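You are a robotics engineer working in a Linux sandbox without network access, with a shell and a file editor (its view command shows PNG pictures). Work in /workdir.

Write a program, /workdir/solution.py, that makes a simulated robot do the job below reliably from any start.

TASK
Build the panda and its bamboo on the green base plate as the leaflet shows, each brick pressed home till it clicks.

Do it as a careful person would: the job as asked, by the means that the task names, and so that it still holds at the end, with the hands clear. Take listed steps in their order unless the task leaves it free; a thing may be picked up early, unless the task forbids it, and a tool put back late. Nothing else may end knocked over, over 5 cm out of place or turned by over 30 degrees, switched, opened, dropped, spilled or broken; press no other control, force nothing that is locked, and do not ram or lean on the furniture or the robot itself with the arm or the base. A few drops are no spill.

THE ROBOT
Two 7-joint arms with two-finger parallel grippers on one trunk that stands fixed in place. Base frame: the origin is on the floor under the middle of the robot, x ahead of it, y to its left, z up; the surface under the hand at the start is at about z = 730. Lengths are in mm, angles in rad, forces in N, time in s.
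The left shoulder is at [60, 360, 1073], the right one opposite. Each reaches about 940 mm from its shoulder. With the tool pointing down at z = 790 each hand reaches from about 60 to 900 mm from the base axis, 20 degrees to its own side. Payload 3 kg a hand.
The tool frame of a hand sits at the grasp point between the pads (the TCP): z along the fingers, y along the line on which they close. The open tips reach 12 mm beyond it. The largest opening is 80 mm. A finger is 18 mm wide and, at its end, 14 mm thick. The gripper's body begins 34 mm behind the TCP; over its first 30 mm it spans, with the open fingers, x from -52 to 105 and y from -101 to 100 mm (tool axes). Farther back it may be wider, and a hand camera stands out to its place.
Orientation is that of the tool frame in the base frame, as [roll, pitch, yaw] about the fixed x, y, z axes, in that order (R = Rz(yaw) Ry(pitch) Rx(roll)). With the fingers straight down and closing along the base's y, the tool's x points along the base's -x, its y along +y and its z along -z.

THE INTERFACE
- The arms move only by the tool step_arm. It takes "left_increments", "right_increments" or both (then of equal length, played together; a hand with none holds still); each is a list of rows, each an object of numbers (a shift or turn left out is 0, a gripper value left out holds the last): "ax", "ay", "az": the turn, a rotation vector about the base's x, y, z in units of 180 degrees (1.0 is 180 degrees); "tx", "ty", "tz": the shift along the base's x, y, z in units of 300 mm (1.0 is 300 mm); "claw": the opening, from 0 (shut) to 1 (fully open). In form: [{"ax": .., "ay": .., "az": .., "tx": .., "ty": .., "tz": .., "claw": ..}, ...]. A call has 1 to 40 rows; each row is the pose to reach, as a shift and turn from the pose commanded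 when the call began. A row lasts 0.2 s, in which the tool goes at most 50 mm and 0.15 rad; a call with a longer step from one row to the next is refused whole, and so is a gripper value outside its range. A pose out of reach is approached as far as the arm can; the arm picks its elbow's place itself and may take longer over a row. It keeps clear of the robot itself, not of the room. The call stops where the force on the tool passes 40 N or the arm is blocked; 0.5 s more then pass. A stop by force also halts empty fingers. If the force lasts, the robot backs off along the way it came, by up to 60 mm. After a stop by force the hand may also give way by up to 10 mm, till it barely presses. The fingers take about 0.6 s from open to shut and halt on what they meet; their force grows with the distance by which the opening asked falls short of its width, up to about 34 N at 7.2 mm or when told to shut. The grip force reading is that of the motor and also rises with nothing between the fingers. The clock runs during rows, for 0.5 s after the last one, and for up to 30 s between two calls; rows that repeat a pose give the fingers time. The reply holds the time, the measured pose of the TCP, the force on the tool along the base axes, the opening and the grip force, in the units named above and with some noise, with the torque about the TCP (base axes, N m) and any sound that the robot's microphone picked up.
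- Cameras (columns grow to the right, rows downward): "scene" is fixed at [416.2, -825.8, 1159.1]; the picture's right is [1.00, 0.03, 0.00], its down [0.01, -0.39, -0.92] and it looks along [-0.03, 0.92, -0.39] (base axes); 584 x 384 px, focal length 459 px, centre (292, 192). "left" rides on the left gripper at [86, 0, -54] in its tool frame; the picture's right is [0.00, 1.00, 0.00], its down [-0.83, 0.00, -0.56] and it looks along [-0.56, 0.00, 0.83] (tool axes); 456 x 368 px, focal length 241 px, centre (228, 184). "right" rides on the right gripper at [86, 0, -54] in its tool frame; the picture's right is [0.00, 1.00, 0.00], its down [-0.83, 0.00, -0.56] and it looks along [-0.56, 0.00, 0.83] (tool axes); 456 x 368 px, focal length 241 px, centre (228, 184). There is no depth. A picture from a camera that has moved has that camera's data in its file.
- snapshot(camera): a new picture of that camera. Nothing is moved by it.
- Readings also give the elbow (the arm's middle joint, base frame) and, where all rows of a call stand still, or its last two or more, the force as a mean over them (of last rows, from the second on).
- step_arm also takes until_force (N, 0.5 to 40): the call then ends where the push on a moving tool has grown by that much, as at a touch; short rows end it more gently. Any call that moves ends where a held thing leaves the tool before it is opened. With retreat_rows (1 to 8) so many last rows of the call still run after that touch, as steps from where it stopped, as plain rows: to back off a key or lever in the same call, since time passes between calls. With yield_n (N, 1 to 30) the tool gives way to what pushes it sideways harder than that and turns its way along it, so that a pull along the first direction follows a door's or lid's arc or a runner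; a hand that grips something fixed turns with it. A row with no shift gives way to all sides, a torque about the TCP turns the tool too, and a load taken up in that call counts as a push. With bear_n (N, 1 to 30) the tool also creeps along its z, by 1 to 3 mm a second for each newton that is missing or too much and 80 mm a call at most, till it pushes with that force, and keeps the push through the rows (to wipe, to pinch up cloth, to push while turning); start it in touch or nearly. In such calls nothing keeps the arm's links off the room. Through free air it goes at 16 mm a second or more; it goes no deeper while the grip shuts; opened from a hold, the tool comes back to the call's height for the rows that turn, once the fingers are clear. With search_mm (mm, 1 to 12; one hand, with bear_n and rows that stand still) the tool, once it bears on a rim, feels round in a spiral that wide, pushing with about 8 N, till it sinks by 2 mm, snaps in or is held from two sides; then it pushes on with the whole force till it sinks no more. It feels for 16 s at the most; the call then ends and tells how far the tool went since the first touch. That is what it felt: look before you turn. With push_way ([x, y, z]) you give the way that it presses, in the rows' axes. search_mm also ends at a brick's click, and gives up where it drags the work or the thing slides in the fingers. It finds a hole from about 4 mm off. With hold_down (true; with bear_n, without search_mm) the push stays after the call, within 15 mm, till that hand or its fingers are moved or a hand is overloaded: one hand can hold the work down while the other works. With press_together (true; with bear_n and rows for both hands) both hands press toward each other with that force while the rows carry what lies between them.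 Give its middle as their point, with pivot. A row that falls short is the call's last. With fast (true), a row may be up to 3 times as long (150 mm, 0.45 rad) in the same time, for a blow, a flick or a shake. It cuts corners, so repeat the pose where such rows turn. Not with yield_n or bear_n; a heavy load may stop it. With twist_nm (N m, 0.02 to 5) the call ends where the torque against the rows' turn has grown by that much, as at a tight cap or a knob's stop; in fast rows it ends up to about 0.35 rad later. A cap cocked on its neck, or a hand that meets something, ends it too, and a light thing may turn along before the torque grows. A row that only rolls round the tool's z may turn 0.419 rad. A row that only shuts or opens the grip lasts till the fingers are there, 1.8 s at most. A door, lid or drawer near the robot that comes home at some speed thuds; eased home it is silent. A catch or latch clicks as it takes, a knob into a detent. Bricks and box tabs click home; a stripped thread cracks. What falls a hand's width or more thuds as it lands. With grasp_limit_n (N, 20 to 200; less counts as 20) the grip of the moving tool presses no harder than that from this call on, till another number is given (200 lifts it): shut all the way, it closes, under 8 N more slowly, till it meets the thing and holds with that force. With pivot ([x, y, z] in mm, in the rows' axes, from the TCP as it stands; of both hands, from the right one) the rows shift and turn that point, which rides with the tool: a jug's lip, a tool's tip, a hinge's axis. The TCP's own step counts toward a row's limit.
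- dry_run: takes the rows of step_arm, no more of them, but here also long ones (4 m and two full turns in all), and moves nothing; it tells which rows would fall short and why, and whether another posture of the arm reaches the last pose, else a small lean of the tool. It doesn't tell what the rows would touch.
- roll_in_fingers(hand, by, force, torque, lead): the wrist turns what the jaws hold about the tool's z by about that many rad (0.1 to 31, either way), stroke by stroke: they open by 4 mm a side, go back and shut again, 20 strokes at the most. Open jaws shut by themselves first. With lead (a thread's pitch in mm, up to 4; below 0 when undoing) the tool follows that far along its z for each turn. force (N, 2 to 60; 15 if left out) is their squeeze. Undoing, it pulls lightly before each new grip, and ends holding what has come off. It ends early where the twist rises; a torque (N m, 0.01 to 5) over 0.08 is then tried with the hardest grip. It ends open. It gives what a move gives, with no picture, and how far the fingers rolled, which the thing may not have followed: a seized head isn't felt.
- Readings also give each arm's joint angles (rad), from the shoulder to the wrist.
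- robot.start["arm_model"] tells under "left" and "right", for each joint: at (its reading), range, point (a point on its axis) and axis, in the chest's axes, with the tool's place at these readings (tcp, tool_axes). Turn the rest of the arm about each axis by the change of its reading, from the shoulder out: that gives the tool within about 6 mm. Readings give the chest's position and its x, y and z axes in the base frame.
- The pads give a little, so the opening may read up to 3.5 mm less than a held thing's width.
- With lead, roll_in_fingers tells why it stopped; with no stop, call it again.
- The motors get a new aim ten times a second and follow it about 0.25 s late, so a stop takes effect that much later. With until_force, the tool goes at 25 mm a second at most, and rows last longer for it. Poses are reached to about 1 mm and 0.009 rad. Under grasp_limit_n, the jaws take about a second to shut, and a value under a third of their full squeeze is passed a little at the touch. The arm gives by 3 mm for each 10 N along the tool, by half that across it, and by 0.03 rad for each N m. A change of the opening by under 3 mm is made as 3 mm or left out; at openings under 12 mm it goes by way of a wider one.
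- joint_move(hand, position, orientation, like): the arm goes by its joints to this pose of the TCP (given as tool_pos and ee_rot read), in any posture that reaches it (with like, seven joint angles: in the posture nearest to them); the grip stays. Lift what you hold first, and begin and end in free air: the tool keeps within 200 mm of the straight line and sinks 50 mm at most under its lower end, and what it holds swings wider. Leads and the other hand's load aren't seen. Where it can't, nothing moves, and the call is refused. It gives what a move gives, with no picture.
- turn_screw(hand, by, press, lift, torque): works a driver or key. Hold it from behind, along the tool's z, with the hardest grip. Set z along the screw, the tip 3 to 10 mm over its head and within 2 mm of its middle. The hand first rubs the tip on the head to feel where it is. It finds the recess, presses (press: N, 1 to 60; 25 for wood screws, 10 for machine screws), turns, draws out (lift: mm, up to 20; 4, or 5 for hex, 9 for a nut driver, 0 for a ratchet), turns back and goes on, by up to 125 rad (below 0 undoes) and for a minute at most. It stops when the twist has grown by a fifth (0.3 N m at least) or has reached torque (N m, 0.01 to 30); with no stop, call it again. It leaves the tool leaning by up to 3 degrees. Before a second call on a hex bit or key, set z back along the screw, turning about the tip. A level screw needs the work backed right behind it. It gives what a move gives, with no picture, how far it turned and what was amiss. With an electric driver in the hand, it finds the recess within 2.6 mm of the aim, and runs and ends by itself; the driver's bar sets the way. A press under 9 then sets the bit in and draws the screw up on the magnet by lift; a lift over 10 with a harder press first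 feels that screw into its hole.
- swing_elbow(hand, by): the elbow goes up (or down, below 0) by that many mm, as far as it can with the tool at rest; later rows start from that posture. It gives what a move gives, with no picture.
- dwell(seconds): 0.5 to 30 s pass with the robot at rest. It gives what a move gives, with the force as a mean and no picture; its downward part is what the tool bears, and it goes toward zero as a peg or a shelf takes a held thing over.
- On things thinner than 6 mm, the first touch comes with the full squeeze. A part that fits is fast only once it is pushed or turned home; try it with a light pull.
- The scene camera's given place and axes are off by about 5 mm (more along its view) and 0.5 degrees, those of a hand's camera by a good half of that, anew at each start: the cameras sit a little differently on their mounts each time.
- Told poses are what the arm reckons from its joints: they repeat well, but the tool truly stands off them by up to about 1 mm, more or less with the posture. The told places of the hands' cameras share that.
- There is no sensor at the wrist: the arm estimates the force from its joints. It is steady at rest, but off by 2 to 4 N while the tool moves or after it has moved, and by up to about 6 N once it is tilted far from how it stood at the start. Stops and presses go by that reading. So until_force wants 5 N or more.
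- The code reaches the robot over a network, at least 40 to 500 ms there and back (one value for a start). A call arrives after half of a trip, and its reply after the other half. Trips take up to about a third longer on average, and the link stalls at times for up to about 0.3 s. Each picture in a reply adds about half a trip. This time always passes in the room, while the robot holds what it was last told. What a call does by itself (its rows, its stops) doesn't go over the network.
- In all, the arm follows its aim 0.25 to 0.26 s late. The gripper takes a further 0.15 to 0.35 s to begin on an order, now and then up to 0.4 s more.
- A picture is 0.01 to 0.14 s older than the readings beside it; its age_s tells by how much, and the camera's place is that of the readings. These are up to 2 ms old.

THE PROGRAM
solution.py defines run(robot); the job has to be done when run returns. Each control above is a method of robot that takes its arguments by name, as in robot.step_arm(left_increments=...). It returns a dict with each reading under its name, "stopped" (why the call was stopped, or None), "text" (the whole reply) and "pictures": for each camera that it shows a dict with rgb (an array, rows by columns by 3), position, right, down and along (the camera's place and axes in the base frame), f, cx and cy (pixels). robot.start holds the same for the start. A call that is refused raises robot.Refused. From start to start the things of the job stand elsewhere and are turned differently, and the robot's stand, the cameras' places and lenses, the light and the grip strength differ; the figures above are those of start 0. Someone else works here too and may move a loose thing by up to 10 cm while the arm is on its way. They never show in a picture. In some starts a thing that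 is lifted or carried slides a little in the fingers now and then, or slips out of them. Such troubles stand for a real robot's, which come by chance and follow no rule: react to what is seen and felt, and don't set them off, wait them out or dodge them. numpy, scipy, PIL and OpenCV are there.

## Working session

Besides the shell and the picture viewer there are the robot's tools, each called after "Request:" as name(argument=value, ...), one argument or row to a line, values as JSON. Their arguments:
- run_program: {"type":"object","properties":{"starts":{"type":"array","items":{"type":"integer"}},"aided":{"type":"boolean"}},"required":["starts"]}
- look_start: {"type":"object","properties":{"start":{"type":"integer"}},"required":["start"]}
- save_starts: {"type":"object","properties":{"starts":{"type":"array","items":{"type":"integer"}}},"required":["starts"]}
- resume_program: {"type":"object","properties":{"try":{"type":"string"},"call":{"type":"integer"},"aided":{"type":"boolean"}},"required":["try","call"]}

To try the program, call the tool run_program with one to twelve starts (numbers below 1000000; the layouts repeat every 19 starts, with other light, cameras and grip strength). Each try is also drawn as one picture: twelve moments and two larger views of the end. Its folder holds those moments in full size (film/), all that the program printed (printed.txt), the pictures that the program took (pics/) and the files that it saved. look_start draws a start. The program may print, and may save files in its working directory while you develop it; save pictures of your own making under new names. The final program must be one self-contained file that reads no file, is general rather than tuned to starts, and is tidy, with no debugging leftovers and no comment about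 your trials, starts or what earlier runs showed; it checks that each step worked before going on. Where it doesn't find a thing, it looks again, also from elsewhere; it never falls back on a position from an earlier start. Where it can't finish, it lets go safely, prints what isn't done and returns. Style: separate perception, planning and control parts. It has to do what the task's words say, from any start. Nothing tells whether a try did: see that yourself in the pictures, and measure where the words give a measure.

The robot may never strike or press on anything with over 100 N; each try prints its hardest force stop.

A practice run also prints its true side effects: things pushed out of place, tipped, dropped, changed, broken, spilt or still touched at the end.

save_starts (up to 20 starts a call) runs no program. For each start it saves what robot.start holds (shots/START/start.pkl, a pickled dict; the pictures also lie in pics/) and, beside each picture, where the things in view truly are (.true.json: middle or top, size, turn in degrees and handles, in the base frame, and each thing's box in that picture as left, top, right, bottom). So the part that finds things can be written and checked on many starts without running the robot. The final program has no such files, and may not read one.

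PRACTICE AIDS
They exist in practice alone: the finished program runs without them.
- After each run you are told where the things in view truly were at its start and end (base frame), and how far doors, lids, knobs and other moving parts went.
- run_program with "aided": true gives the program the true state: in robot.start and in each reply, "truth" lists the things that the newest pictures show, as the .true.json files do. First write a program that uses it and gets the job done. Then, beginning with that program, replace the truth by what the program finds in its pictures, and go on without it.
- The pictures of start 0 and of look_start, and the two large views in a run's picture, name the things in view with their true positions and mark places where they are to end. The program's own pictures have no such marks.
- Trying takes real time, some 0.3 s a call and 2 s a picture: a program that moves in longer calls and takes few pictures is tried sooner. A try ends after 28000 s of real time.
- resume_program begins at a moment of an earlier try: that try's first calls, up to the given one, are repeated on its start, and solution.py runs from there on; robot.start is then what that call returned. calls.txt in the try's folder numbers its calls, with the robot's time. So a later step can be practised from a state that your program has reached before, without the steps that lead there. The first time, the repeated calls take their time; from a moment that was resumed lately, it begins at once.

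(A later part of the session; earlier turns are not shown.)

Request:
run_program(
  starts=[192,193,194,195,196,197,198,199,200,201,202,203],
)

```text
start 192: the program ran to its end; ended at 829 s after 487 calls; force stops 0; side effects: none; picture: runs/043_start192/film.png
truly, at the start (base frame, mm): green base plate middle [526.0, 31.0, 741.0], turned -93.0 degrees; white two-by-two brick middle [600.0, 330.0, 748.0], turned -42.0 degrees; black two-by-four brick middle [397.0, 206.0, 748.0], turned 57.0 degrees; black two-by-four brick middle [672.0, 13.0, 748.0], turned -34.0 degrees; white two-by-two building plate middle [547.0, 198.0, 741.0], turned -107.0 degrees; white two-by-two building plate middle [420.0, 423.0, 741.0], turned -6.0 degrees; white two-by-four brick middle [661.0, 370.0, 748.0], turned 78.0 degrees; black two-by-six brick middle [418.0, -75.0, 748.0], turned 83.0 degrees; white two-by-six brick middle [456.0, -352.0, 748.0], turned 55.0 degrees; white two-by-two brick middle [545.0, -281.0, 748.0], turned 79.0 degrees; black one-by-two brick middle [461.0, 485.0, 742.0], turned -99.0 degrees; black one-by-two brick middle [651.0, 117.0, 748.0], turned 58.0 degrees; white one-by-two brick middle [581.0, -186.0, 748.0], turned 133.0 degrees; white one-by-two brick middle [478.0, 370.0, 748.0], turned 161.0 degrees; white two-by-six brick middle [677.0, -386.0, 748.0], turned -7.0 degrees; black two-by-two brick middle [749.0, 19.0, 746.0], turned -73.0 degrees
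truly, at the end (base frame, mm): green base plate middle [517.0, 28.0, 741.0], turned -92.0 degrees; white two-by-two brick middle [500.0, -4.0, 754.0], turned -92.0 degrees; black two-by-four brick middle [517.0, 27.0, 754.0], turned -2.0 degrees; black two-by-four brick middle [515.0, -36.0, 754.0], turned -2.0 degrees; white two-by-two building plate middle [531.0, -37.0, 767.0], turned -92.0 degrees; white two-by-two building plate middle [533.0, 27.0, 767.0], turned 88.0 degrees; white two-by-four brick middle [500.0, -4.0, 773.0], turned 88.0 degrees; black two-by-six brick middle [500.0, -4.0, 792.0], turned 88.0 degrees; white two-by-six brick middle [500.0, -4.0, 812.0], turned 88.0 degrees; white two-by-two brick middle [500.0, -4.0, 831.0], turned 88.0 degrees; white two-by-six brick middle [500.0, -4.0, 850.0], turned 88.0 degrees; black two-by-two brick middle [501.0, 28.0, 869.0], turned 88.0 degrees; black two-by-two brick middle [499.0, -36.0, 870.0], turned 88.0 degrees; green two-by-two brick middle [535.0, 91.0, 754.0], turned -92.0 degrees; yellow two-by-two brick middle [535.0, 91.0, 773.0], turned -92.0 degrees; green two-by-two brick middle [535.0, 91.0, 793.0], turned 178.0 degrees

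start 193: the program ran to its end; ended at 843 s after 505 calls; force stops 0; side effects: none; picture: runs/043_start193/film.png
truly, at the start (base frame, mm): green base plate middle [484.0, -49.0, 741.0], turned 157.0 degrees; white two-by-two brick middle [411.0, 344.0, 748.0], turned -122.0 degrees; black two-by-four brick middle [457.0, 182.0, 748.0], turned 73.0 degrees; black two-by-four brick middle [718.0, -171.0, 748.0], turned 10.0 degrees; white two-by-two building plate middle [691.0, 160.0, 741.0], turned -124.0 degrees; white two-by-two building plate middle [402.0, 419.0, 741.0], turned -40.0 degrees; white two-by-four brick middle [680.0, 395.0, 748.0], turned -40.0 degrees; black two-by-six brick middle [413.0, -173.0, 748.0], turned -174.0 degrees; white two-by-six brick middle [594.0, -395.0, 748.0], turned 106.0 degrees; white two-by-two brick middle [433.0, -369.0, 748.0], turned -88.0 degrees; black one-by-two brick middle [535.0, 315.0, 748.0], turned -98.0 degrees; black one-by-two brick middle [449.0, 65.0, 748.0], turned -90.0 degrees; white one-by-two brick middle [638.0, 56.0, 748.0], turned -107.0 degrees; white one-by-two brick middle [577.0, 310.0, 748.0], turned -124.0 degrees; white two-by-six brick middle [690.0, -383.0, 748.0], turned 117.0 degrees; black two-by-two brick middle [720.0, 26.0, 748.0], turned -57.0 degrees
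truly, at the end (base frame, mm): green base plate middle [472.0, -44.0, 741.0], turned 157.0 degrees; white two-by-two brick middle [496.0, -71.0, 831.0], turned -113.0 degrees; black two-by-four brick middle [531.0, -69.0, 754.0], turned 67.0 degrees; white two-by-two building plate middle [538.0, -54.0, 767.0], turned 157.0 degrees; white two-by-two building plate middle [479.0, -29.0, 767.0], turned -23.0 degrees; white two-by-four brick middle [495.0, -71.0, 773.0], turned -23.0 degrees; black two-by-six brick middle [495.0, -71.0, 793.0], turned 157.0 degrees; white two-by-six brick middle [495.0, -71.0, 812.0], turned 157.0 degrees; white two-by-six brick middle [496.0, -71.0, 850.0], turned 157.0 degrees; black two-by-two brick middle [525.0, -83.0, 870.0], turned -113.0 degrees; black two-by-two brick middle [466.0, -58.0, 869.0], turned -113.0 degrees; green two-by-two brick middle [420.0, -4.0, 754.0], turned 67.0 degrees; yellow two-by-two brick middle [420.0, -4.0, 773.0], turned -113.0 degrees; green two-by-two brick middle [420.0, -4.0, 793.0], turned -23.0 degrees; yellow sock middle [605.0, 544.0, 755.0], its own corners (two of the hem, then the upper outer ends) [[627.0, 572.0, 737.0], [598.0, 496.0, 738.0], [611.0, 497.0, 746.0], [549.0, 519.0, 752.0]], the middle of its top edge [602.0, 570.0, 762.0], 31% lying open; yellow sock middle [611.0, 621.0, 753.0], its own corners (two of the hem, then the upper outer ends) [[681.0, 625.0, 740.0], [587.0, 651.0, 756.0], [593.0, 614.0, 736.0], [588.0, 574.0, 738.0]], the middle of its top edge [644.0, 612.0, 767.0], 32% lying open
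Setback: the brick slipped out of the fingers.

start 194: the program ran to its end; ended at 658 s after 379 calls; force stops 0; side effects: none; picture: runs/043_start194/film.png
truly, at the start (base frame, mm): green base plate middle [554.0, -77.0, 741.0], turned 103.0 degrees; white two-by-two brick middle [579.0, 446.0, 742.0], turned 88.0 degrees; black two-by-four brick middle [489.0, 117.0, 748.0], turned 7.0 degrees; black two-by-four brick middle [705.0, 43.0, 748.0], turned -41.0 degrees; white two-by-two building plate middle [617.0, 206.0, 741.0], turned -114.0 degrees; white two-by-two building plate middle [522.0, 301.0, 741.0], turned -168.0 degrees; white two-by-four brick middle [744.0, 380.0, 747.0], turned -96.0 degrees; black two-by-six brick middle [710.0, -153.0, 748.0], turned 92.0 degrees; white two-by-six brick middle [417.0, -260.0, 748.0], turned -19.0 degrees; white two-by-two brick middle [583.0, -389.0, 748.0], turned -132.0 degrees; black one-by-two brick middle [415.0, 397.0, 748.0], turned -45.0 degrees; black one-by-two brick middle [608.0, 128.0, 748.0], turned -55.0 degrees; white one-by-two brick middle [669.0, -56.0, 748.0], turned 46.0 degrees; white one-by-two brick middle [401.0, 291.0, 748.0], turned -2.0 degrees; white two-by-six brick middle [691.0, -341.0, 748.0], turned -14.0 degrees; black two-by-two brick middle [387.0, -60.0, 748.0], turned 114.0 degrees
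truly, at the end (base frame, mm): green base plate middle [544.0, -73.0, 741.0], turned 105.0 degrees; white two-by-two brick middle [537.0, -108.0, 831.0], turned 15.0 degrees; black two-by-four brick middle [544.0, -73.0, 754.0], turned 15.0 degrees; black two-by-four brick middle [560.0, -135.0, 754.0], turned 15.0 degrees; white two-by-two building plate middle [576.0, -131.0, 767.0], turned -75.0 degrees; white two-by-four brick middle [537.0, -108.0, 773.0], turned -75.0 degrees; black two-by-six brick middle [537.0, -108.0, 792.0], turned 105.0 degrees; white two-by-six brick middle [537.0, -108.0, 812.0], turned -75.0 degrees; white two-by-two brick middle [537.0, -108.0, 754.0], turned -165.0 degrees; black one-by-two brick middle [531.0, -85.0, 831.0], turned 14.0 degrees; black one-by-two brick middle [543.0, -131.0, 831.0], turned -165.0 degrees; white one-by-two brick middle [547.0, -147.0, 831.0], turned 14.0 degrees; white one-by-two brick middle [527.0, -69.0, 831.0], turned 15.0 degrees; white two-by-six brick middle [536.0, -108.0, 850.0], turned 105.0 degrees; black two-by-two brick middle [544.0, -139.0, 869.0], turned -165.0 degrees; black two-by-two brick middle [528.0, -77.0, 869.0], turned 15.0 degrees

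start 195: the program ran to its end; ended at 678 s after 429 calls; force stops 0; side effects: none; picture: runs/043_start195/film.png
truly, at the start (base frame, mm): green base plate middle [432.0, 101.0, 741.0], turned 91.0 degrees; white two-by-two brick middle [370.0, 580.0, 742.0], turned 18.0 degrees; black two-by-four brick middle [570.0, 122.0, 748.0], turned 150.0 degrees; black two-by-four brick middle [520.0, 14.0, 748.0], turned 108.0 degrees; white two-by-two building plate middle [335.0, 276.0, 741.0], turned 148.0 degrees; white two-by-two building plate middle [398.0, 339.0, 741.0], turned 42.0 degrees; white two-by-four brick middle [652.0, 393.0, 746.0], turned -145.0 degrees; black two-by-six brick middle [439.0, -53.0, 748.0], turned 94.0 degrees; white two-by-six brick middle [520.0, -177.0, 748.0], turned 99.0 degrees; white two-by-two brick middle [296.0, -161.0, 748.0], turned 87.0 degrees; black one-by-two brick middle [330.0, 478.0, 748.0], turned -45.0 degrees; black one-by-two brick middle [316.0, 135.0, 748.0], turned 48.0 degrees; white one-by-two brick middle [630.0, -149.0, 748.0], turned 135.0 degrees; white one-by-two brick middle [432.0, 550.0, 742.0], turned 167.0 degrees; white two-by-six brick middle [575.0, -276.0, 748.0], turned 152.0 degrees; black two-by-two brick middle [461.0, -146.0, 748.0], turned 161.0 degrees
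truly, at the end (base frame, mm): green base plate middle [426.0, 96.0, 741.0], turned 92.0 degrees; white two-by-two brick middle [411.0, 64.0, 831.0], turned -88.0 degrees; black two-by-four brick middle [426.0, 96.0, 754.0], turned -178.0 degrees; black two-by-four brick middle [428.0, 32.0, 754.0], turned -178.0 degrees; white two-by-two building plate middle [444.0, 33.0, 767.0], turned -178.0 degrees; white two-by-two building plate middle [442.0, 97.0, 767.0], turned 2.0 degrees; white two-by-four brick middle [411.0, 64.0, 773.0], turned 92.0 degrees; black two-by-six brick middle [411.0, 64.0, 792.0], turned 92.0 degrees; white two-by-six brick middle [411.0, 64.0, 812.0], turned 92.0 degrees; white two-by-two brick middle [411.0, 64.0, 754.0], turned 92.0 degrees; white two-by-six brick middle [411.0, 64.0, 850.0], turned -88.0 degrees; black two-by-two brick middle [412.0, 32.0, 869.0], turned -178.0 degrees; black two-by-two brick middle [410.0, 96.0, 869.0], turned -178.0 degrees; green two-by-two brick middle [440.0, 161.0, 754.0], turned 92.0 degrees; yellow two-by-two brick middle [440.0, 161.0, 773.0], turned -178.0 degrees; green two-by-two brick middle [440.0, 161.0, 793.0], turned 2.0 degrees

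start 196: the program ran to its end; ended at 953 s after 560 calls; force stops 0; side effects: none; picture: runs/043_start196/film.png
truly, at the start (base frame, mm): green base plate middle [662.0, 30.0, 741.0], turned 179.0 degrees; white two-by-two brick middle [549.0, 480.0, 746.0], turned 20.0 degrees; black two-by-four brick middle [474.0, 181.0, 748.0], turned -79.0 degrees; black two-by-four brick middle [694.0, -87.0, 748.0], turned 75.0 degrees; white two-by-two building plate middle [650.0, 156.0, 741.0], turned 26.0 degrees; white two-by-two building plate middle [646.0, 295.0, 741.0], turned -6.0 degrees; white two-by-four brick middle [715.0, 453.0, 748.0], turned 9.0 degrees; black two-by-six brick middle [514.0, -188.0, 748.0], turned -145.0 degrees; white two-by-six brick middle [487.0, -292.0, 748.0], turned 81.0 degrees; white two-by-two brick middle [609.0, -331.0, 748.0], turned -23.0 degrees; black one-by-two brick middle [500.0, 404.0, 748.0], turned 110.0 degrees; black one-by-two brick middle [440.0, 479.0, 746.0], turned 121.0 degrees; white one-by-two brick middle [751.0, -235.0, 748.0], turned 155.0 degrees; white one-by-two brick middle [660.0, 361.0, 748.0], turned 147.0 degrees; white two-by-six brick middle [759.0, -333.0, 748.0], turned 103.0 degrees; black two-by-two brick middle [794.0, 104.0, 747.0], turned -8.0 degrees
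truly, at the end (base frame, mm): green base plate middle [648.0, 34.0, 741.0], turned 178.0 degrees; black two-by-four brick middle [648.0, 34.0, 754.0], turned -92.0 degrees; black two-by-four brick middle [711.0, 31.0, 754.0], turned 88.0 degrees; white two-by-two building plate middle [712.0, 47.0, 767.0], turned -2.0 degrees; white two-by-two building plate middle [648.0, 50.0, 767.0], turned -2.0 degrees; black two-by-six brick middle [679.0, 16.0, 792.0], turned 178.0 degrees; white two-by-six brick middle [679.0, 16.0, 812.0], turned -2.0 degrees; white one-by-two brick middle [639.0, 18.0, 831.0], turned 88.0 degrees; white two-by-six brick middle [679.0, 16.0, 850.0], turned 178.0 degrees; black two-by-two brick middle [711.0, 15.0, 870.0], turned -2.0 degrees; black two-by-two brick middle [647.0, 18.0, 869.0], turned -92.0 degrees; green two-by-two brick middle [584.0, 52.0, 754.0], turned 88.0 degrees; yellow two-by-two brick middle [584.0, 52.0, 773.0], turned -92.0 degrees; green two-by-two brick middle [584.0, 52.0, 793.0], turned 178.0 degrees; yellow sock middle [655.0, 594.0, 755.0], its own corners (two of the hem, then the upper outer ends) [[677.0, 622.0, 737.0], [648.0, 546.0, 738.0], [661.0, 547.0, 746.0], [599.0, 569.0, 752.0]], the middle of its top edge [652.0, 620.0, 762.0], 31% lying open; blue sock tray middle [660.0, 625.0, 750.0], turned 90.0 degrees
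Setback: the brick slipped out of the fingers.
Setback: the brick slipped out of the fingers.

start 197: the program ran to its end; ended at 723 s after 435 calls; force stops 0; side effects: none; picture: runs/043_start197/film.png
truly, at the start (base frame, mm): green base plate middle [580.0, -132.0, 741.0], turned -90.0 degrees; white two-by-two brick middle [614.0, 393.0, 748.0], turned 158.0 degrees; black two-by-four brick middle [563.0, 131.0, 748.0], turned -143.0 degrees; black two-by-four brick middle [721.0, -132.0, 748.0], turned -118.0 degrees; white two-by-two building plate middle [669.0, -20.0, 741.0], turned -30.0 degrees; white two-by-two building plate middle [593.0, 267.0, 741.0], turned 55.0 degrees; white two-by-four brick middle [768.0, 356.0, 745.0], turned -140.0 degrees; black two-by-six brick middle [447.0, 69.0, 748.0], turned -50.0 degrees; white two-by-six brick middle [442.0, -367.0, 748.0], turned 125.0 degrees; white two-by-two brick middle [563.0, -318.0, 748.0], turned 120.0 degrees; black one-by-two brick middle [746.0, 136.0, 746.0], turned 142.0 degrees; white one-by-two brick middle [413.0, -22.0, 748.0], turned -13.0 degrees; white one-by-two brick middle [523.0, 442.0, 742.0], turned 8.0 degrees; white two-by-six brick middle [700.0, -402.0, 748.0], turned 175.0 degrees; black two-by-two brick middle [422.0, -230.0, 748.0], turned 158.0 degrees; black two-by-two brick middle [426.0, 438.0, 745.0], turned -56.0 degrees
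truly, at the end (base frame, mm): green base plate middle [576.0, -135.0, 741.0], turned -90.0 degrees; white two-by-two brick middle [561.0, -167.0, 831.0], turned 91.0 degrees; black two-by-four brick middle [576.0, -135.0, 754.0], turned -180.0 degrees; black two-by-four brick middle [577.0, -199.0, 754.0], turned 0.0 degrees; white two-by-two building plate middle [593.0, -199.0, 767.0], turned 1.0 degrees; white two-by-two building plate middle [592.0, -135.0, 767.0], turned 90.0 degrees; white two-by-four brick middle [561.0, -167.0, 773.0], turned 90.0 degrees; black two-by-six brick middle [561.0, -167.0, 793.0], turned -89.0 degrees; white two-by-six brick middle [561.0, -167.0, 812.0], turned 91.0 degrees; white two-by-two brick middle [561.0, -167.0, 754.0], turned 91.0 degrees; black one-by-two brick middle [561.0, -191.0, 831.0], turned 1.0 degrees; white one-by-two brick middle [561.0, -207.0, 831.0], turned 1.0 degrees; white one-by-two brick middle [560.0, -127.0, 831.0], turned 0.0 degrees; white two-by-six brick middle [561.0, -167.0, 850.0], turned -89.0 degrees; black two-by-two brick middle [561.0, -199.0, 869.0], turned -179.0 degrees; black two-by-two brick middle [560.0, -136.0, 869.0], turned -89.0 degrees

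start 198: the program ran to its end; ended at 813 s after 511 calls; force stops 1, the hardest at 40 N; side effects: none; picture: runs/043_start198/film.png
truly, at the start (base frame, mm): green base plate middle [438.0, -213.0, 741.0], turned -176.0 degrees; white two-by-two brick middle [471.0, 218.0, 748.0], turned 134.0 degrees; black two-by-four brick middle [614.0, 103.0, 748.0], turned -120.0 degrees; black two-by-four brick middle [610.0, -273.0, 748.0], turned -29.0 degrees; white two-by-two building plate middle [583.0, 30.0, 741.0], turned -4.0 degrees; white two-by-two building plate middle [400.0, 318.0, 741.0], turned -154.0 degrees; white two-by-four brick middle [532.0, 377.0, 747.0], turned 144.0 degrees; black two-by-six brick middle [566.0, -179.0, 748.0], turned -76.0 degrees; white two-by-six brick middle [416.0, -435.0, 748.0], turned -1.0 degrees; white two-by-two brick middle [499.0, -459.0, 748.0], turned 81.0 degrees; black one-by-two brick middle [319.0, 203.0, 748.0], turned -126.0 degrees; black one-by-two brick middle [433.0, 109.0, 748.0], turned 172.0 degrees; white one-by-two brick middle [304.0, -248.0, 748.0], turned 11.0 degrees; white one-by-two brick middle [322.0, 345.0, 748.0], turned -167.0 degrees; white two-by-six brick middle [607.0, -437.0, 748.0], turned -55.0 degrees; black two-by-two brick middle [597.0, -17.0, 748.0], turned 97.0 degrees
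truly, at the end (base frame, mm): green base plate middle [433.0, -209.0, 741.0], turned -176.0 degrees; white two-by-two brick middle [400.0, -195.0, 831.0], turned -176.0 degrees; black two-by-four brick middle [433.0, -209.0, 754.0], turned -86.0 degrees; black two-by-four brick middle [369.0, -213.0, 754.0], turned 94.0 degrees; white two-by-two building plate middle [370.0, -229.0, 767.0], turned 4.0 degrees; white two-by-two building plate middle [434.0, -225.0, 767.0], turned -176.0 degrees; white two-by-four brick middle [400.0, -195.0, 773.0], turned 4.0 degrees; black two-by-six brick middle [400.0, -195.0, 793.0], turned -176.0 degrees; white two-by-six brick middle [400.0, -195.0, 812.0], turned 4.0 degrees; white two-by-two brick middle [400.0, -195.0, 754.0], turned 94.0 degrees; black one-by-two brick middle [424.0, -193.0, 831.0], turned -87.0 degrees; black one-by-two brick middle [376.0, -196.0, 831.0], turned -86.0 degrees; white one-by-two brick middle [440.0, -192.0, 831.0], turned 94.0 degrees; white one-by-two brick middle [360.0, -197.0, 831.0], turned 94.0 degrees; white two-by-six brick middle [400.0, -195.0, 850.0], turned 4.0 degrees; black two-by-two brick middle [368.0, -196.0, 869.0], turned -176.0 degrees

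start 199: the program ran to its end; ended at 884 s after 485 calls; force stops 1, the hardest at 40 N; side effects: none; picture: runs/043_start199/film.png
truly, at the start (base frame, mm): green base plate middle [409.0, -72.0, 741.0], turned -105.0 degrees; white two-by-two brick middle [462.0, 489.0, 745.0], turned -105.0 degrees; black two-by-four brick middle [488.0, 196.0, 748.0], turned 129.0 degrees; black two-by-four brick middle [294.0, 2.0, 748.0], turned -179.0 degrees; white two-by-two building plate middle [561.0, 221.0, 741.0], turned 2.0 degrees; white two-by-two building plate middle [391.0, 487.0, 739.0], turned -140.0 degrees; white two-by-four brick middle [531.0, 432.0, 748.0], turned -153.0 degrees; black two-by-six brick middle [589.0, -52.0, 748.0], turned -69.0 degrees; white two-by-six brick middle [319.0, -244.0, 748.0], turned 76.0 degrees; white two-by-two brick middle [382.0, -334.0, 748.0], turned -159.0 degrees; black one-by-two brick middle [247.0, 447.0, 748.0], turned 122.0 degrees; black one-by-two brick middle [539.0, 132.0, 748.0], turned -161.0 degrees; white one-by-two brick middle [520.0, -141.0, 748.0], turned 37.0 degrees; white one-by-two brick middle [268.0, 379.0, 748.0], turned -120.0 degrees; white two-by-six brick middle [530.0, -295.0, 748.0], turned -94.0 degrees; black two-by-two brick middle [546.0, 88.0, 748.0], turned 5.0 degrees
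truly, at the end (base frame, mm): green base plate middle [405.0, -66.0, 741.0], turned -108.0 degrees; white two-by-two brick middle [380.0, -91.0, 831.0], turned 162.0 degrees; black two-by-four brick middle [405.0, -66.0, 754.0], turned 162.0 degrees; black two-by-four brick middle [385.0, -127.0, 754.0], turned 162.0 degrees; white two-by-two building plate middle [400.0, -132.0, 767.0], turned 72.0 degrees; white two-by-two building plate middle [420.0, -71.0, 767.0], turned 162.0 degrees; white two-by-four brick middle [379.0, -91.0, 773.0], turned -108.0 degrees; black two-by-six brick middle [379.0, -91.0, 793.0], turned -108.0 degrees; white two-by-six brick middle [380.0, -91.0, 812.0], turned 72.0 degrees; white two-by-two brick middle [379.0, -91.0, 754.0], turned 162.0 degrees; white two-by-six brick middle [380.0, -91.0, 850.0], turned -108.0 degrees; black two-by-two brick middle [370.0, -122.0, 870.0], turned 72.0 degrees; black two-by-two brick middle [390.0, -61.0, 869.0], turned 162.0 degrees; green two-by-two brick middle [440.0, -10.0, 754.0], turned -108.0 degrees; yellow two-by-two brick middle [440.0, -10.0, 773.0], turned 162.0 degrees; green two-by-two brick middle [440.0, -10.0, 793.0], turned -18.0 degrees

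start 200: the program ran to its end; ended at 792 s after 470 calls; force stops 0; side effects: none; picture: runs/043_start200/film.png
truly, at the start (base frame, mm): green base plate middle [480.0, -123.0, 741.0], turned 1.0 degrees; white two-by-two brick middle [522.0, 306.0, 748.0], turned 36.0 degrees; black two-by-four brick middle [535.0, 106.0, 748.0], turned 79.0 degrees; black two-by-four brick middle [686.0, -321.0, 748.0], turned -89.0 degrees; white two-by-two building plate middle [751.0, 139.0, 739.0], turned -109.0 degrees; white two-by-two building plate middle [607.0, 317.0, 741.0], turned -149.0 degrees; white two-by-four brick middle [732.0, 213.0, 748.0], turned -113.0 degrees; black two-by-six brick middle [528.0, -310.0, 748.0], turned -89.0 degrees; white two-by-six brick middle [473.0, -490.0, 748.0], turned -179.0 degrees; white two-by-two brick middle [569.0, -438.0, 748.0], turned 174.0 degrees; black one-by-two brick middle [552.0, 253.0, 748.0], turned -60.0 degrees; black one-by-two brick middle [385.0, 19.0, 748.0], turned 120.0 degrees; white one-by-two brick middle [722.0, -216.0, 748.0], turned -37.0 degrees; white one-by-two brick middle [406.0, 317.0, 748.0], turned 144.0 degrees; white two-by-six brick middle [723.0, -491.0, 748.0], turned 81.0 degrees; black two-by-two brick middle [649.0, -192.0, 748.0], turned -25.0 degrees
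truly, at the end (base frame, mm): green base plate middle [467.0, -116.0, 741.0], turned 4.0 degrees; white two-by-two brick middle [435.0, -101.0, 831.0], turned 4.0 degrees; black two-by-four brick middle [404.0, -120.0, 754.0], turned 94.0 degrees; black two-by-four brick middle [468.0, -116.0, 754.0], turned -86.0 degrees; white two-by-two building plate middle [405.0, -136.0, 767.0], turned -176.0 degrees; white two-by-two building plate middle [469.0, -132.0, 767.0], turned -177.0 degrees; white two-by-four brick middle [435.0, -102.0, 773.0], turned -176.0 degrees; black two-by-six brick middle [435.0, -102.0, 793.0], turned 4.0 degrees; white two-by-six brick middle [435.0, -102.0, 812.0], turned -176.0 degrees; white two-by-two brick middle [435.0, -102.0, 754.0], turned -176.0 degrees; black one-by-two brick middle [459.0, -100.0, 831.0], turned -86.0 degrees; black one-by-two brick middle [411.0, -103.0, 831.0], turned 94.0 degrees; white one-by-two brick middle [395.0, -104.0, 831.0], turned 94.0 degrees; white one-by-two brick middle [475.0, -99.0, 831.0], turned 93.0 degrees; white two-by-six brick middle [435.0, -101.0, 850.0], turned 4.0 degrees; black two-by-two brick middle [403.0, -103.0, 869.0], turned 4.0 degrees

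start 201: the program ran to its end; ended at 792 s after 540 calls; force stops 0; side effects: none; picture: runs/043_start201/film.png
truly, at the start (base frame, mm): green base plate middle [405.0, 86.0, 741.0], turned 91.0 degrees; white two-by-two brick middle [258.0, 516.0, 748.0], turned 55.0 degrees; black two-by-four brick middle [571.0, 181.0, 748.0], turned -6.0 degrees; black two-by-four brick middle [556.0, -2.0, 748.0], turned -106.0 degrees; white two-by-two building plate middle [492.0, 209.0, 741.0], turned -112.0 degrees; white two-by-two building plate middle [428.0, 376.0, 741.0], turned -65.0 degrees; white two-by-four brick middle [524.0, 500.0, 748.0], turned -30.0 degrees; black two-by-six brick middle [432.0, -62.0, 748.0], turned -116.0 degrees; white two-by-six brick middle [361.0, -209.0, 748.0], turned 178.0 degrees; white two-by-two brick middle [445.0, -279.0, 748.0], turned 20.0 degrees; black one-by-two brick middle [258.0, 422.0, 748.0], turned -73.0 degrees; black one-by-two brick middle [296.0, 86.0, 748.0], turned -14.0 degrees; white one-by-two brick middle [293.0, 201.0, 748.0], turned -137.0 degrees; white one-by-two brick middle [240.0, 383.0, 748.0], turned 180.0 degrees; white two-by-six brick middle [539.0, -243.0, 748.0], turned 157.0 degrees; black two-by-two brick middle [601.0, 75.0, 746.0], turned -56.0 degrees
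truly, at the end (base frame, mm): green base plate middle [401.0, 85.0, 741.0], turned 91.0 degrees; white two-by-two brick middle [385.0, 53.0, 831.0], turned 91.0 degrees; black two-by-four brick middle [401.0, 85.0, 754.0], turned 1.0 degrees; black two-by-four brick middle [401.0, 21.0, 754.0], turned 1.0 degrees; white two-by-two building plate middle [417.0, 22.0, 767.0], turned -89.0 degrees; white two-by-two building plate middle [417.0, 86.0, 767.0], turned -89.0 degrees; white two-by-four brick middle [385.0, 53.0, 773.0], turned -89.0 degrees; black two-by-six brick middle [385.0, 53.0, 792.0], turned -89.0 degrees; white two-by-six brick middle [385.0, 53.0, 812.0], turned 91.0 degrees; white two-by-two brick middle [385.0, 53.0, 754.0], turned 1.0 degrees; white two-by-six brick middle [385.0, 53.0, 850.0], turned 91.0 degrees; black two-by-two brick middle [385.0, 85.0, 869.0], turned -89.0 degrees; black two-by-two brick middle [386.0, 21.0, 869.0], turned -89.0 degrees; green two-by-two brick middle [416.0, 150.0, 793.0], turned -179.0 degrees; yellow two-by-two brick middle [416.0, 150.0, 773.0], turned -179.0 degrees; green two-by-two brick middle [416.0, 150.0, 754.0], turned -89.0 degrees

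start 202: the program ran to its end; ended at 876 s after 591 calls; force stops 0; side effects: none; picture: runs/043_start202/film.png
truly, at the start (base frame, mm): green base plate middle [471.0, -137.0, 741.0], turned -167.0 degrees; white two-by-two brick middle [449.0, 375.0, 747.0], turned 48.0 degrees; black two-by-four brick middle [650.0, -69.0, 748.0], turned -88.0 degrees; black two-by-four brick middle [727.0, -223.0, 748.0], turned -1.0 degrees; white two-by-two building plate middle [709.0, 169.0, 741.0], turned -13.0 degrees; white two-by-two building plate middle [541.0, 377.0, 740.0], turned -100.0 degrees; white two-by-four brick middle [694.0, 270.0, 748.0], turned 132.0 degrees; black two-by-six brick middle [448.0, 4.0, 748.0], turned 97.0 degrees; white two-by-six brick middle [512.0, -301.0, 748.0], turned -63.0 degrees; white two-by-two brick middle [496.0, -437.0, 748.0], turned -88.0 degrees; black one-by-two brick middle [569.0, 194.0, 748.0], turned -11.0 degrees; black one-by-two brick middle [737.0, 115.0, 748.0], turned 125.0 degrees; white one-by-two brick middle [397.0, 106.0, 748.0], turned 173.0 degrees; white one-by-two brick middle [392.0, 262.0, 748.0], turned -57.0 degrees; white two-by-six brick middle [670.0, -459.0, 748.0], turned -119.0 degrees; black two-by-two brick middle [411.0, -249.0, 748.0], turned 36.0 degrees
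truly, at the end (base frame, mm): green base plate middle [471.0, -134.0, 741.0], turned -168.0 degrees; white two-by-two brick middle [436.0, -125.0, 831.0], turned 12.0 degrees; black two-by-four brick middle [408.0, -147.0, 754.0], turned -78.0 degrees; black two-by-four brick middle [471.0, -134.0, 754.0], turned -78.0 degrees; white two-by-two building plate middle [412.0, -163.0, 767.0], turned 12.0 degrees; white two-by-two building plate middle [474.0, -150.0, 767.0], turned -168.0 degrees; white two-by-four brick middle [436.0, -125.0, 773.0], turned 12.0 degrees; black two-by-six brick middle [436.0, -125.0, 792.0], turned 12.0 degrees; white two-by-six brick middle [436.0, -125.0, 812.0], turned 12.0 degrees; white two-by-two brick middle [436.0, -125.0, 754.0], turned 12.0 degrees; black one-by-two brick middle [413.0, -130.0, 831.0], turned -78.0 degrees; black one-by-two brick middle [460.0, -120.0, 831.0], turned 102.0 degrees; white one-by-two brick middle [397.0, -133.0, 831.0], turned 102.0 degrees; white one-by-two brick middle [475.0, -116.0, 831.0], turned -78.0 degrees; white two-by-six brick middle [436.0, -125.0, 850.0], turned -168.0 degrees; black two-by-two brick middle [405.0, -131.0, 870.0], turned 102.0 degrees
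Setback: the brick slipped out of the fingers.

start 203: the program ran to its end; ended at 806 s after 478 calls; force stops 0; side effects: none; picture: runs/043_start203/film.png
truly, at the start (base frame, mm): green base plate middle [515.0, 146.0, 741.0], turned 70.0 degrees; white two-by-two brick middle [599.0, 518.0, 746.0], turned 123.0 degrees; black two-by-four brick middle [729.0, 262.0, 748.0], turned -27.0 degrees; black two-by-four brick middle [678.0, 26.0, 748.0], turned 134.0 degrees; white two-by-two building plate middle [640.0, 306.0, 741.0], turned 18.0 degrees; white two-by-two building plate middle [614.0, 444.0, 741.0], turned 26.0 degrees; white two-by-four brick middle [744.0, 497.0, 748.0], turned 0.0 degrees; black two-by-six brick middle [704.0, 112.0, 748.0], turned 4.0 degrees; white two-by-six brick middle [523.0, -306.0, 748.0], turned 85.0 degrees; white two-by-two brick middle [439.0, -266.0, 748.0], turned 165.0 degrees; black one-by-two brick middle [521.0, 456.0, 748.0], turned -142.0 degrees; black one-by-two brick middle [595.0, 288.0, 748.0], turned -106.0 degrees; white one-by-two brick middle [380.0, 86.0, 747.0], turned 145.0 degrees; white one-by-two brick middle [478.0, 348.0, 748.0], turned -176.0 degrees; white two-by-six brick middle [690.0, -267.0, 748.0], turned 2.0 degrees; black two-by-two brick middle [655.0, 195.0, 748.0], turned -153.0 degrees
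truly, at the end (base frame, mm): green base plate middle [505.0, 145.0, 741.0], turned 69.0 degrees; white two-by-two brick middle [479.0, 121.0, 831.0], turned 159.0 degrees; black two-by-four brick middle [505.0, 145.0, 754.0], turned -21.0 degrees; black two-by-four brick middle [483.0, 85.0, 754.0], turned 159.0 degrees; white two-by-two building plate middle [498.0, 79.0, 767.0], turned -21.0 degrees; white two-by-two building plate middle [520.0, 139.0, 767.0], turned 69.0 degrees; white two-by-four brick middle [479.0, 121.0, 773.0], turned -111.0 degrees; black two-by-six brick middle [479.0, 121.0, 793.0], turned -111.0 degrees; white two-by-six brick middle [479.0, 121.0, 850.0], turned 69.0 degrees; black one-by-two brick middle [488.0, 143.0, 831.0], turned 159.0 degrees; black one-by-two brick middle [470.0, 98.0, 831.0], turned 159.0 degrees; white one-by-two brick middle [465.0, 83.0, 831.0], turned 159.0 degrees; white one-by-two brick middle [493.0, 158.0, 831.0], turned 159.0 degrees; white two-by-six brick middle [479.0, 121.0, 812.0], turned 69.0 degrees; black two-by-two brick middle [468.0, 91.0, 869.0], turned 159.0 degrees; black two-by-two brick middle [491.0, 150.0, 869.0], turned 159.0 degrees
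```

```bash
cd /workdir; ./net 043; ./st 043 | grep "start\|POP\|down\|!" | cut -c1-200; cat /tmp/mc2.txt /tmp/mc3.txt | wc -l;  cat /tmp/mc2.txt /tmp/mc3.txt | grep "[A-Z]\|nopress\|stock\|shift" | cut -c1-220
```

```text
043_start192 . . . . . . . . . . . . . . -1 -1 -1 -1 -1 -1 pops 2
043_start193 . . . . . . . . . . . . . . . . . . . . pops 0
043_start194 . . . . . . . . . . . . . . . . . . . . pops 0
043_start195 . . . . . . . . . . . . . . . . . . . . pops 0
043_start196 . . . . . . . . . . . . . . . . . . . . pops 0
043_start197 . . . . . . . . . . . . . . . . . . . . pops 0
043_start198 . . . . . . . . . . . . . . . . . . . . pops 0
043_start199 . . . . . . . . . . . . . . . . . . . . pops 2
043_start200 . . . . . . . . . . . . . . . . . . . . pops 0
043_start201 . . . . . . . . . . . . . . . . . . . . pops 1
043_start202 . . . . . . . . . . . . . . . . . . . . pops 2
043_start203 . . . . . . . . . . . . . . -1 -1 -1 -1 -1 -1 pops 2
043_start192
13 W2x6 R p(-0.2 -0.5 2.4) r2.1 r1.7 r1.5 r0.6 POP, POP CLICK, CLICK k k k[13]0.2 LEAN[0 0] k k k[13]0.2 96s
18 G2x2 R-reloc down L CLICK p(0.8 0 0.3) LEAN[-0 -0.1] 56s
043_start193
15 B2x2 L-reloc down L THUD !brick slipped out of the EXT L-reloc down L CLICK p(-0.3 0.4 -0.4) 104s
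043_start194
043_start195
043_start196
 2 B2x4 R !brick slipped out of the EXT L CLICK p(-0.5 0.5 -0.4) 73s
13 W2x6 R-reloc down R !brick slipped out of the EXT R p(0.1 0.3 3) r2.7 r1.8 r1.3 slid(-0.5 -0.9 -20.6) HANGT p(-0 0.2 2.7) CLICK k[13]0.3 111s
15 B2x2 L-reloc down L p(-0.3 -1 4.6) HANGF p(-1 0 4.5) HANGF p(0.8 0.6 4.3) HANGF p(-0 0.6 4.2) HANGF CLICK p(0 -0.5 0) 76s
043_start197
10 B1x2 L-reloc down L LEAN[-0.7 -0.1] p(-1.2 -0.6 4.3) HANGF CLICK p(-1.9 0.2 0.2) 44s
15 B2x2 L-reloc down L p(-0.6 0.2 3.3) HANGF p(-2.1 -0.4 3.9) HANGF CLICK p(0 -0.4 0.4) 60s
043_start198
 8 W2x2 R p(0.2 0.4 4) HANGF p(-0.3 0.5 4.2) HANGF p(0.9 0.3 3.9) HANGF p(-0.2 2.3 3.7) HANGF p(0.3 -0.2 4.4) HANGF p(-2.7 0.3 4.2) HANGF p(3.3 -0 4.5) HANGF down R CLICK p(0.4 -0.2 -0) 96s
043_start199
12 W1x2 L slid(0.6 -0.8 35.1) CLICK, POP p(-2.1 -0.5 -0.7) CLICK k[12]0.4 38s
17 O2x2 L POP slid(-0.2 -1.5 -0) p(-0.6 -0.1 4.8) HANGF CLICK p(-0.5 -0.8 4.7) HANGF CLICK p(1.5 -0.1 0.4) 45s
043_start200
 5 W2x2p L-reloc down L p(-0.5 -0.3 4.4) HANGF p(-1 0.4 4.8) HANGF p(1.2 -0.5 0.5) CLICK k[5]0.0 72s
043_start201
 9 B1x2 L L-reloc down L CLICK p(0.2 1.1 -0.3) 47s
10 B1x2 L-reloc down R R CLICK p(0.3 -0.2 0.1) 48s
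15 B2x2 L-reloc down L p(-0.3 0.8 4.6) HANGF p(-1.3 0.9 4.9) HANGF p(0.1 0.5 4.1) HANGF p(-0.6 2 4.6) HANGF CLICK p(-0.3 -0.5 0.2) 65s
18 G2x2 R-reloc down L slid(-1.9 1.7 0) CLICK p(0.2 0.4 0.3) POP, CLICK LEAN[0 -0] 53s
043_start202
 4 W2x2p L p(-0.3 0 4) HANGF p(-0 -0 0.2) CLICK, POP, CLICK k[4]-0.1 43s
 5 W2x2p L-reloc !brick slipped out of the EXT L slid(-0.1 -2 0) p(0.3 -0.2 0.5) CLICK k[5]0.2 70s
10 B1x2 L LEAN[-0.8 0.2] CLICK p(-0.4 0.5 0.5) POP CLICK k[10]-0.1 30s
18 G2x2 R p(-0.8 -0.6 4.5) HANGF p(-1.4 -0.4 4.2) HANGF p(2 -0.1 4.6) HANGF p(-0 0.5 4.7) slid(-0.4 0.2 -17.3) HANGF p(-0.6 -1 4.6) HANGF p(-2.5 -0.4 4.3) HANGF p(1.6 0.5 4.4) HANGF down R p(-0.4 -1 4
043_start203
 0 W2x2 SHUTIN R-reloc down R CLICK p(-0.3 0.1 0.5) 67s
10 B1x2 L LEAN[-0.9 0] CLICK, POP p(-0.4 0.1 0.3) CLICK k[10]-0.1 31s
13 W2x6 R slid(-0.8 -0.2 0.1) p(0.3 -0.3 2.3) r2.1 r1.9 r1.7 r0.6 slid(-0.7 -1 -18.2) POP, CLICK k k k[13]0.0 LEAN[-0 0] k k k[13]0.0 100s
136
1050 6 9 DARING5:14@[594. 504.] r5 r6 r8 r10 r17 (27s)
2015 15 9 r2 r5 DARING6:34@[ 701. -116.] r6 (34s)
2042 13 10 r8 r10 DARING13:60@[ 747. -282.] r13 (40s)
2060 3 18 r12 DARING13:31@[ 737. -391.] r13 (30s)
```

```bash
cd /workdir && cat x_wedge.py && grep -n "shift_build\|build_shifts\|choose_move\|setbacks\|420" debug.py && cat ed.py
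```

```text
# experiment: bricks dropped beside the panda
import random
_rng = random.Random()
_lower0 = Builder.lower_onto
def _lower1(b, arm, home, away):
    n = len(b.scene.seats)
    if 7 <= n <= 15 and _rng.random() < 0.22 and _S.get('drops', 0) < 3 and _S.get('last') != n:
        _S['drops'] = _S.get('drops', 0) + 1; _S['last'] = n
        r = np.linalg.norm(half_size(arm.kind)) if arm.kind.length < 3 else 20
        side = _rng.choice('LLBBFR' if arm.kind.length < 3 else 'BBF')
        u, v = dict(L=(-80 - r, _rng.uniform(0, 32)), R=(16 + r, _rng.uniform(0, 32)), B=(_rng.uniform(-70, 0), 36 + r), F=(_rng.uniform(-70, 0), -r))[side]
        shift = (apply(b.scene.plate, (u, v, 0)) - (arm.tool @ arm.held)[:3, 3]) * (1, 1, 0)
        arm.follow(arm.line_to(raised(arm.aim, 20), raised(pose(shift) @ arm.aim, 20)))
        tool = arm.aim
        while b.room().admits(raised(tool, -8), round(arm.opening), round(arm.opening) + 6) and (tool @ arm.held)[2, 3] > b.scene.level + 50: tool = raised(tool, -4)
        arm.follow(arm.line_to(tool))
        w = arm.opening; arm.play([arm.aim] * 3, w + 5); arm.play([arm.aim], 0); arm.kind = arm.held = None
        raise Setback('INJECTED drop beside the panda ' + side)
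    return _lower0(b, arm, home, away)
Builder.lower_onto = _lower1
_S['patience'] = 560
19:    if _S['t'] > _S.get('t0', 1e9) + _S.get('patience', 420): raise SystemExit('seat takes too long')
56:_wrap(Builder, 'choose_move', lambda r, b, seat: r and log(' move', r.arm.side, r.brick.kind.name if r.brick else 'BUILDSHIFT %s' % (r.place - r.pick)[:3, 3], 'direct' if r.place is not None else 'RELOCATE', r.pick[:3, 3], 'w', r.width, 'lean', round(180 - np.degrees(tilt_of(r.pick))), 'up', r.up))
65:    pickle.dump(_state(self), open('state%d.pkl' % LEAFLET.index(seat), 'wb')); _S['setbacks'] = 0
70:    log('SETBACK', m); _init(self, m); _S['setbacks'] = _S.get('setbacks', 0) + 1
71:    if _S['setbacks'] > _S.get('limit', 6): raise SystemExit('too many setbacks')
def edit(p,*pairs):
    s=open(p).read()
    for a,b in pairs:
        assert s.count(a)==1,(p,a,s.count(a))
        s=s.replace(a,b)
    open(p,'w').write(s)
def between(p,a,b,new):
    s=open(p).read(); i=s.index(a); j=s.index(b,i); open(p,'w').write(s[:i]+new+s[j:])
```

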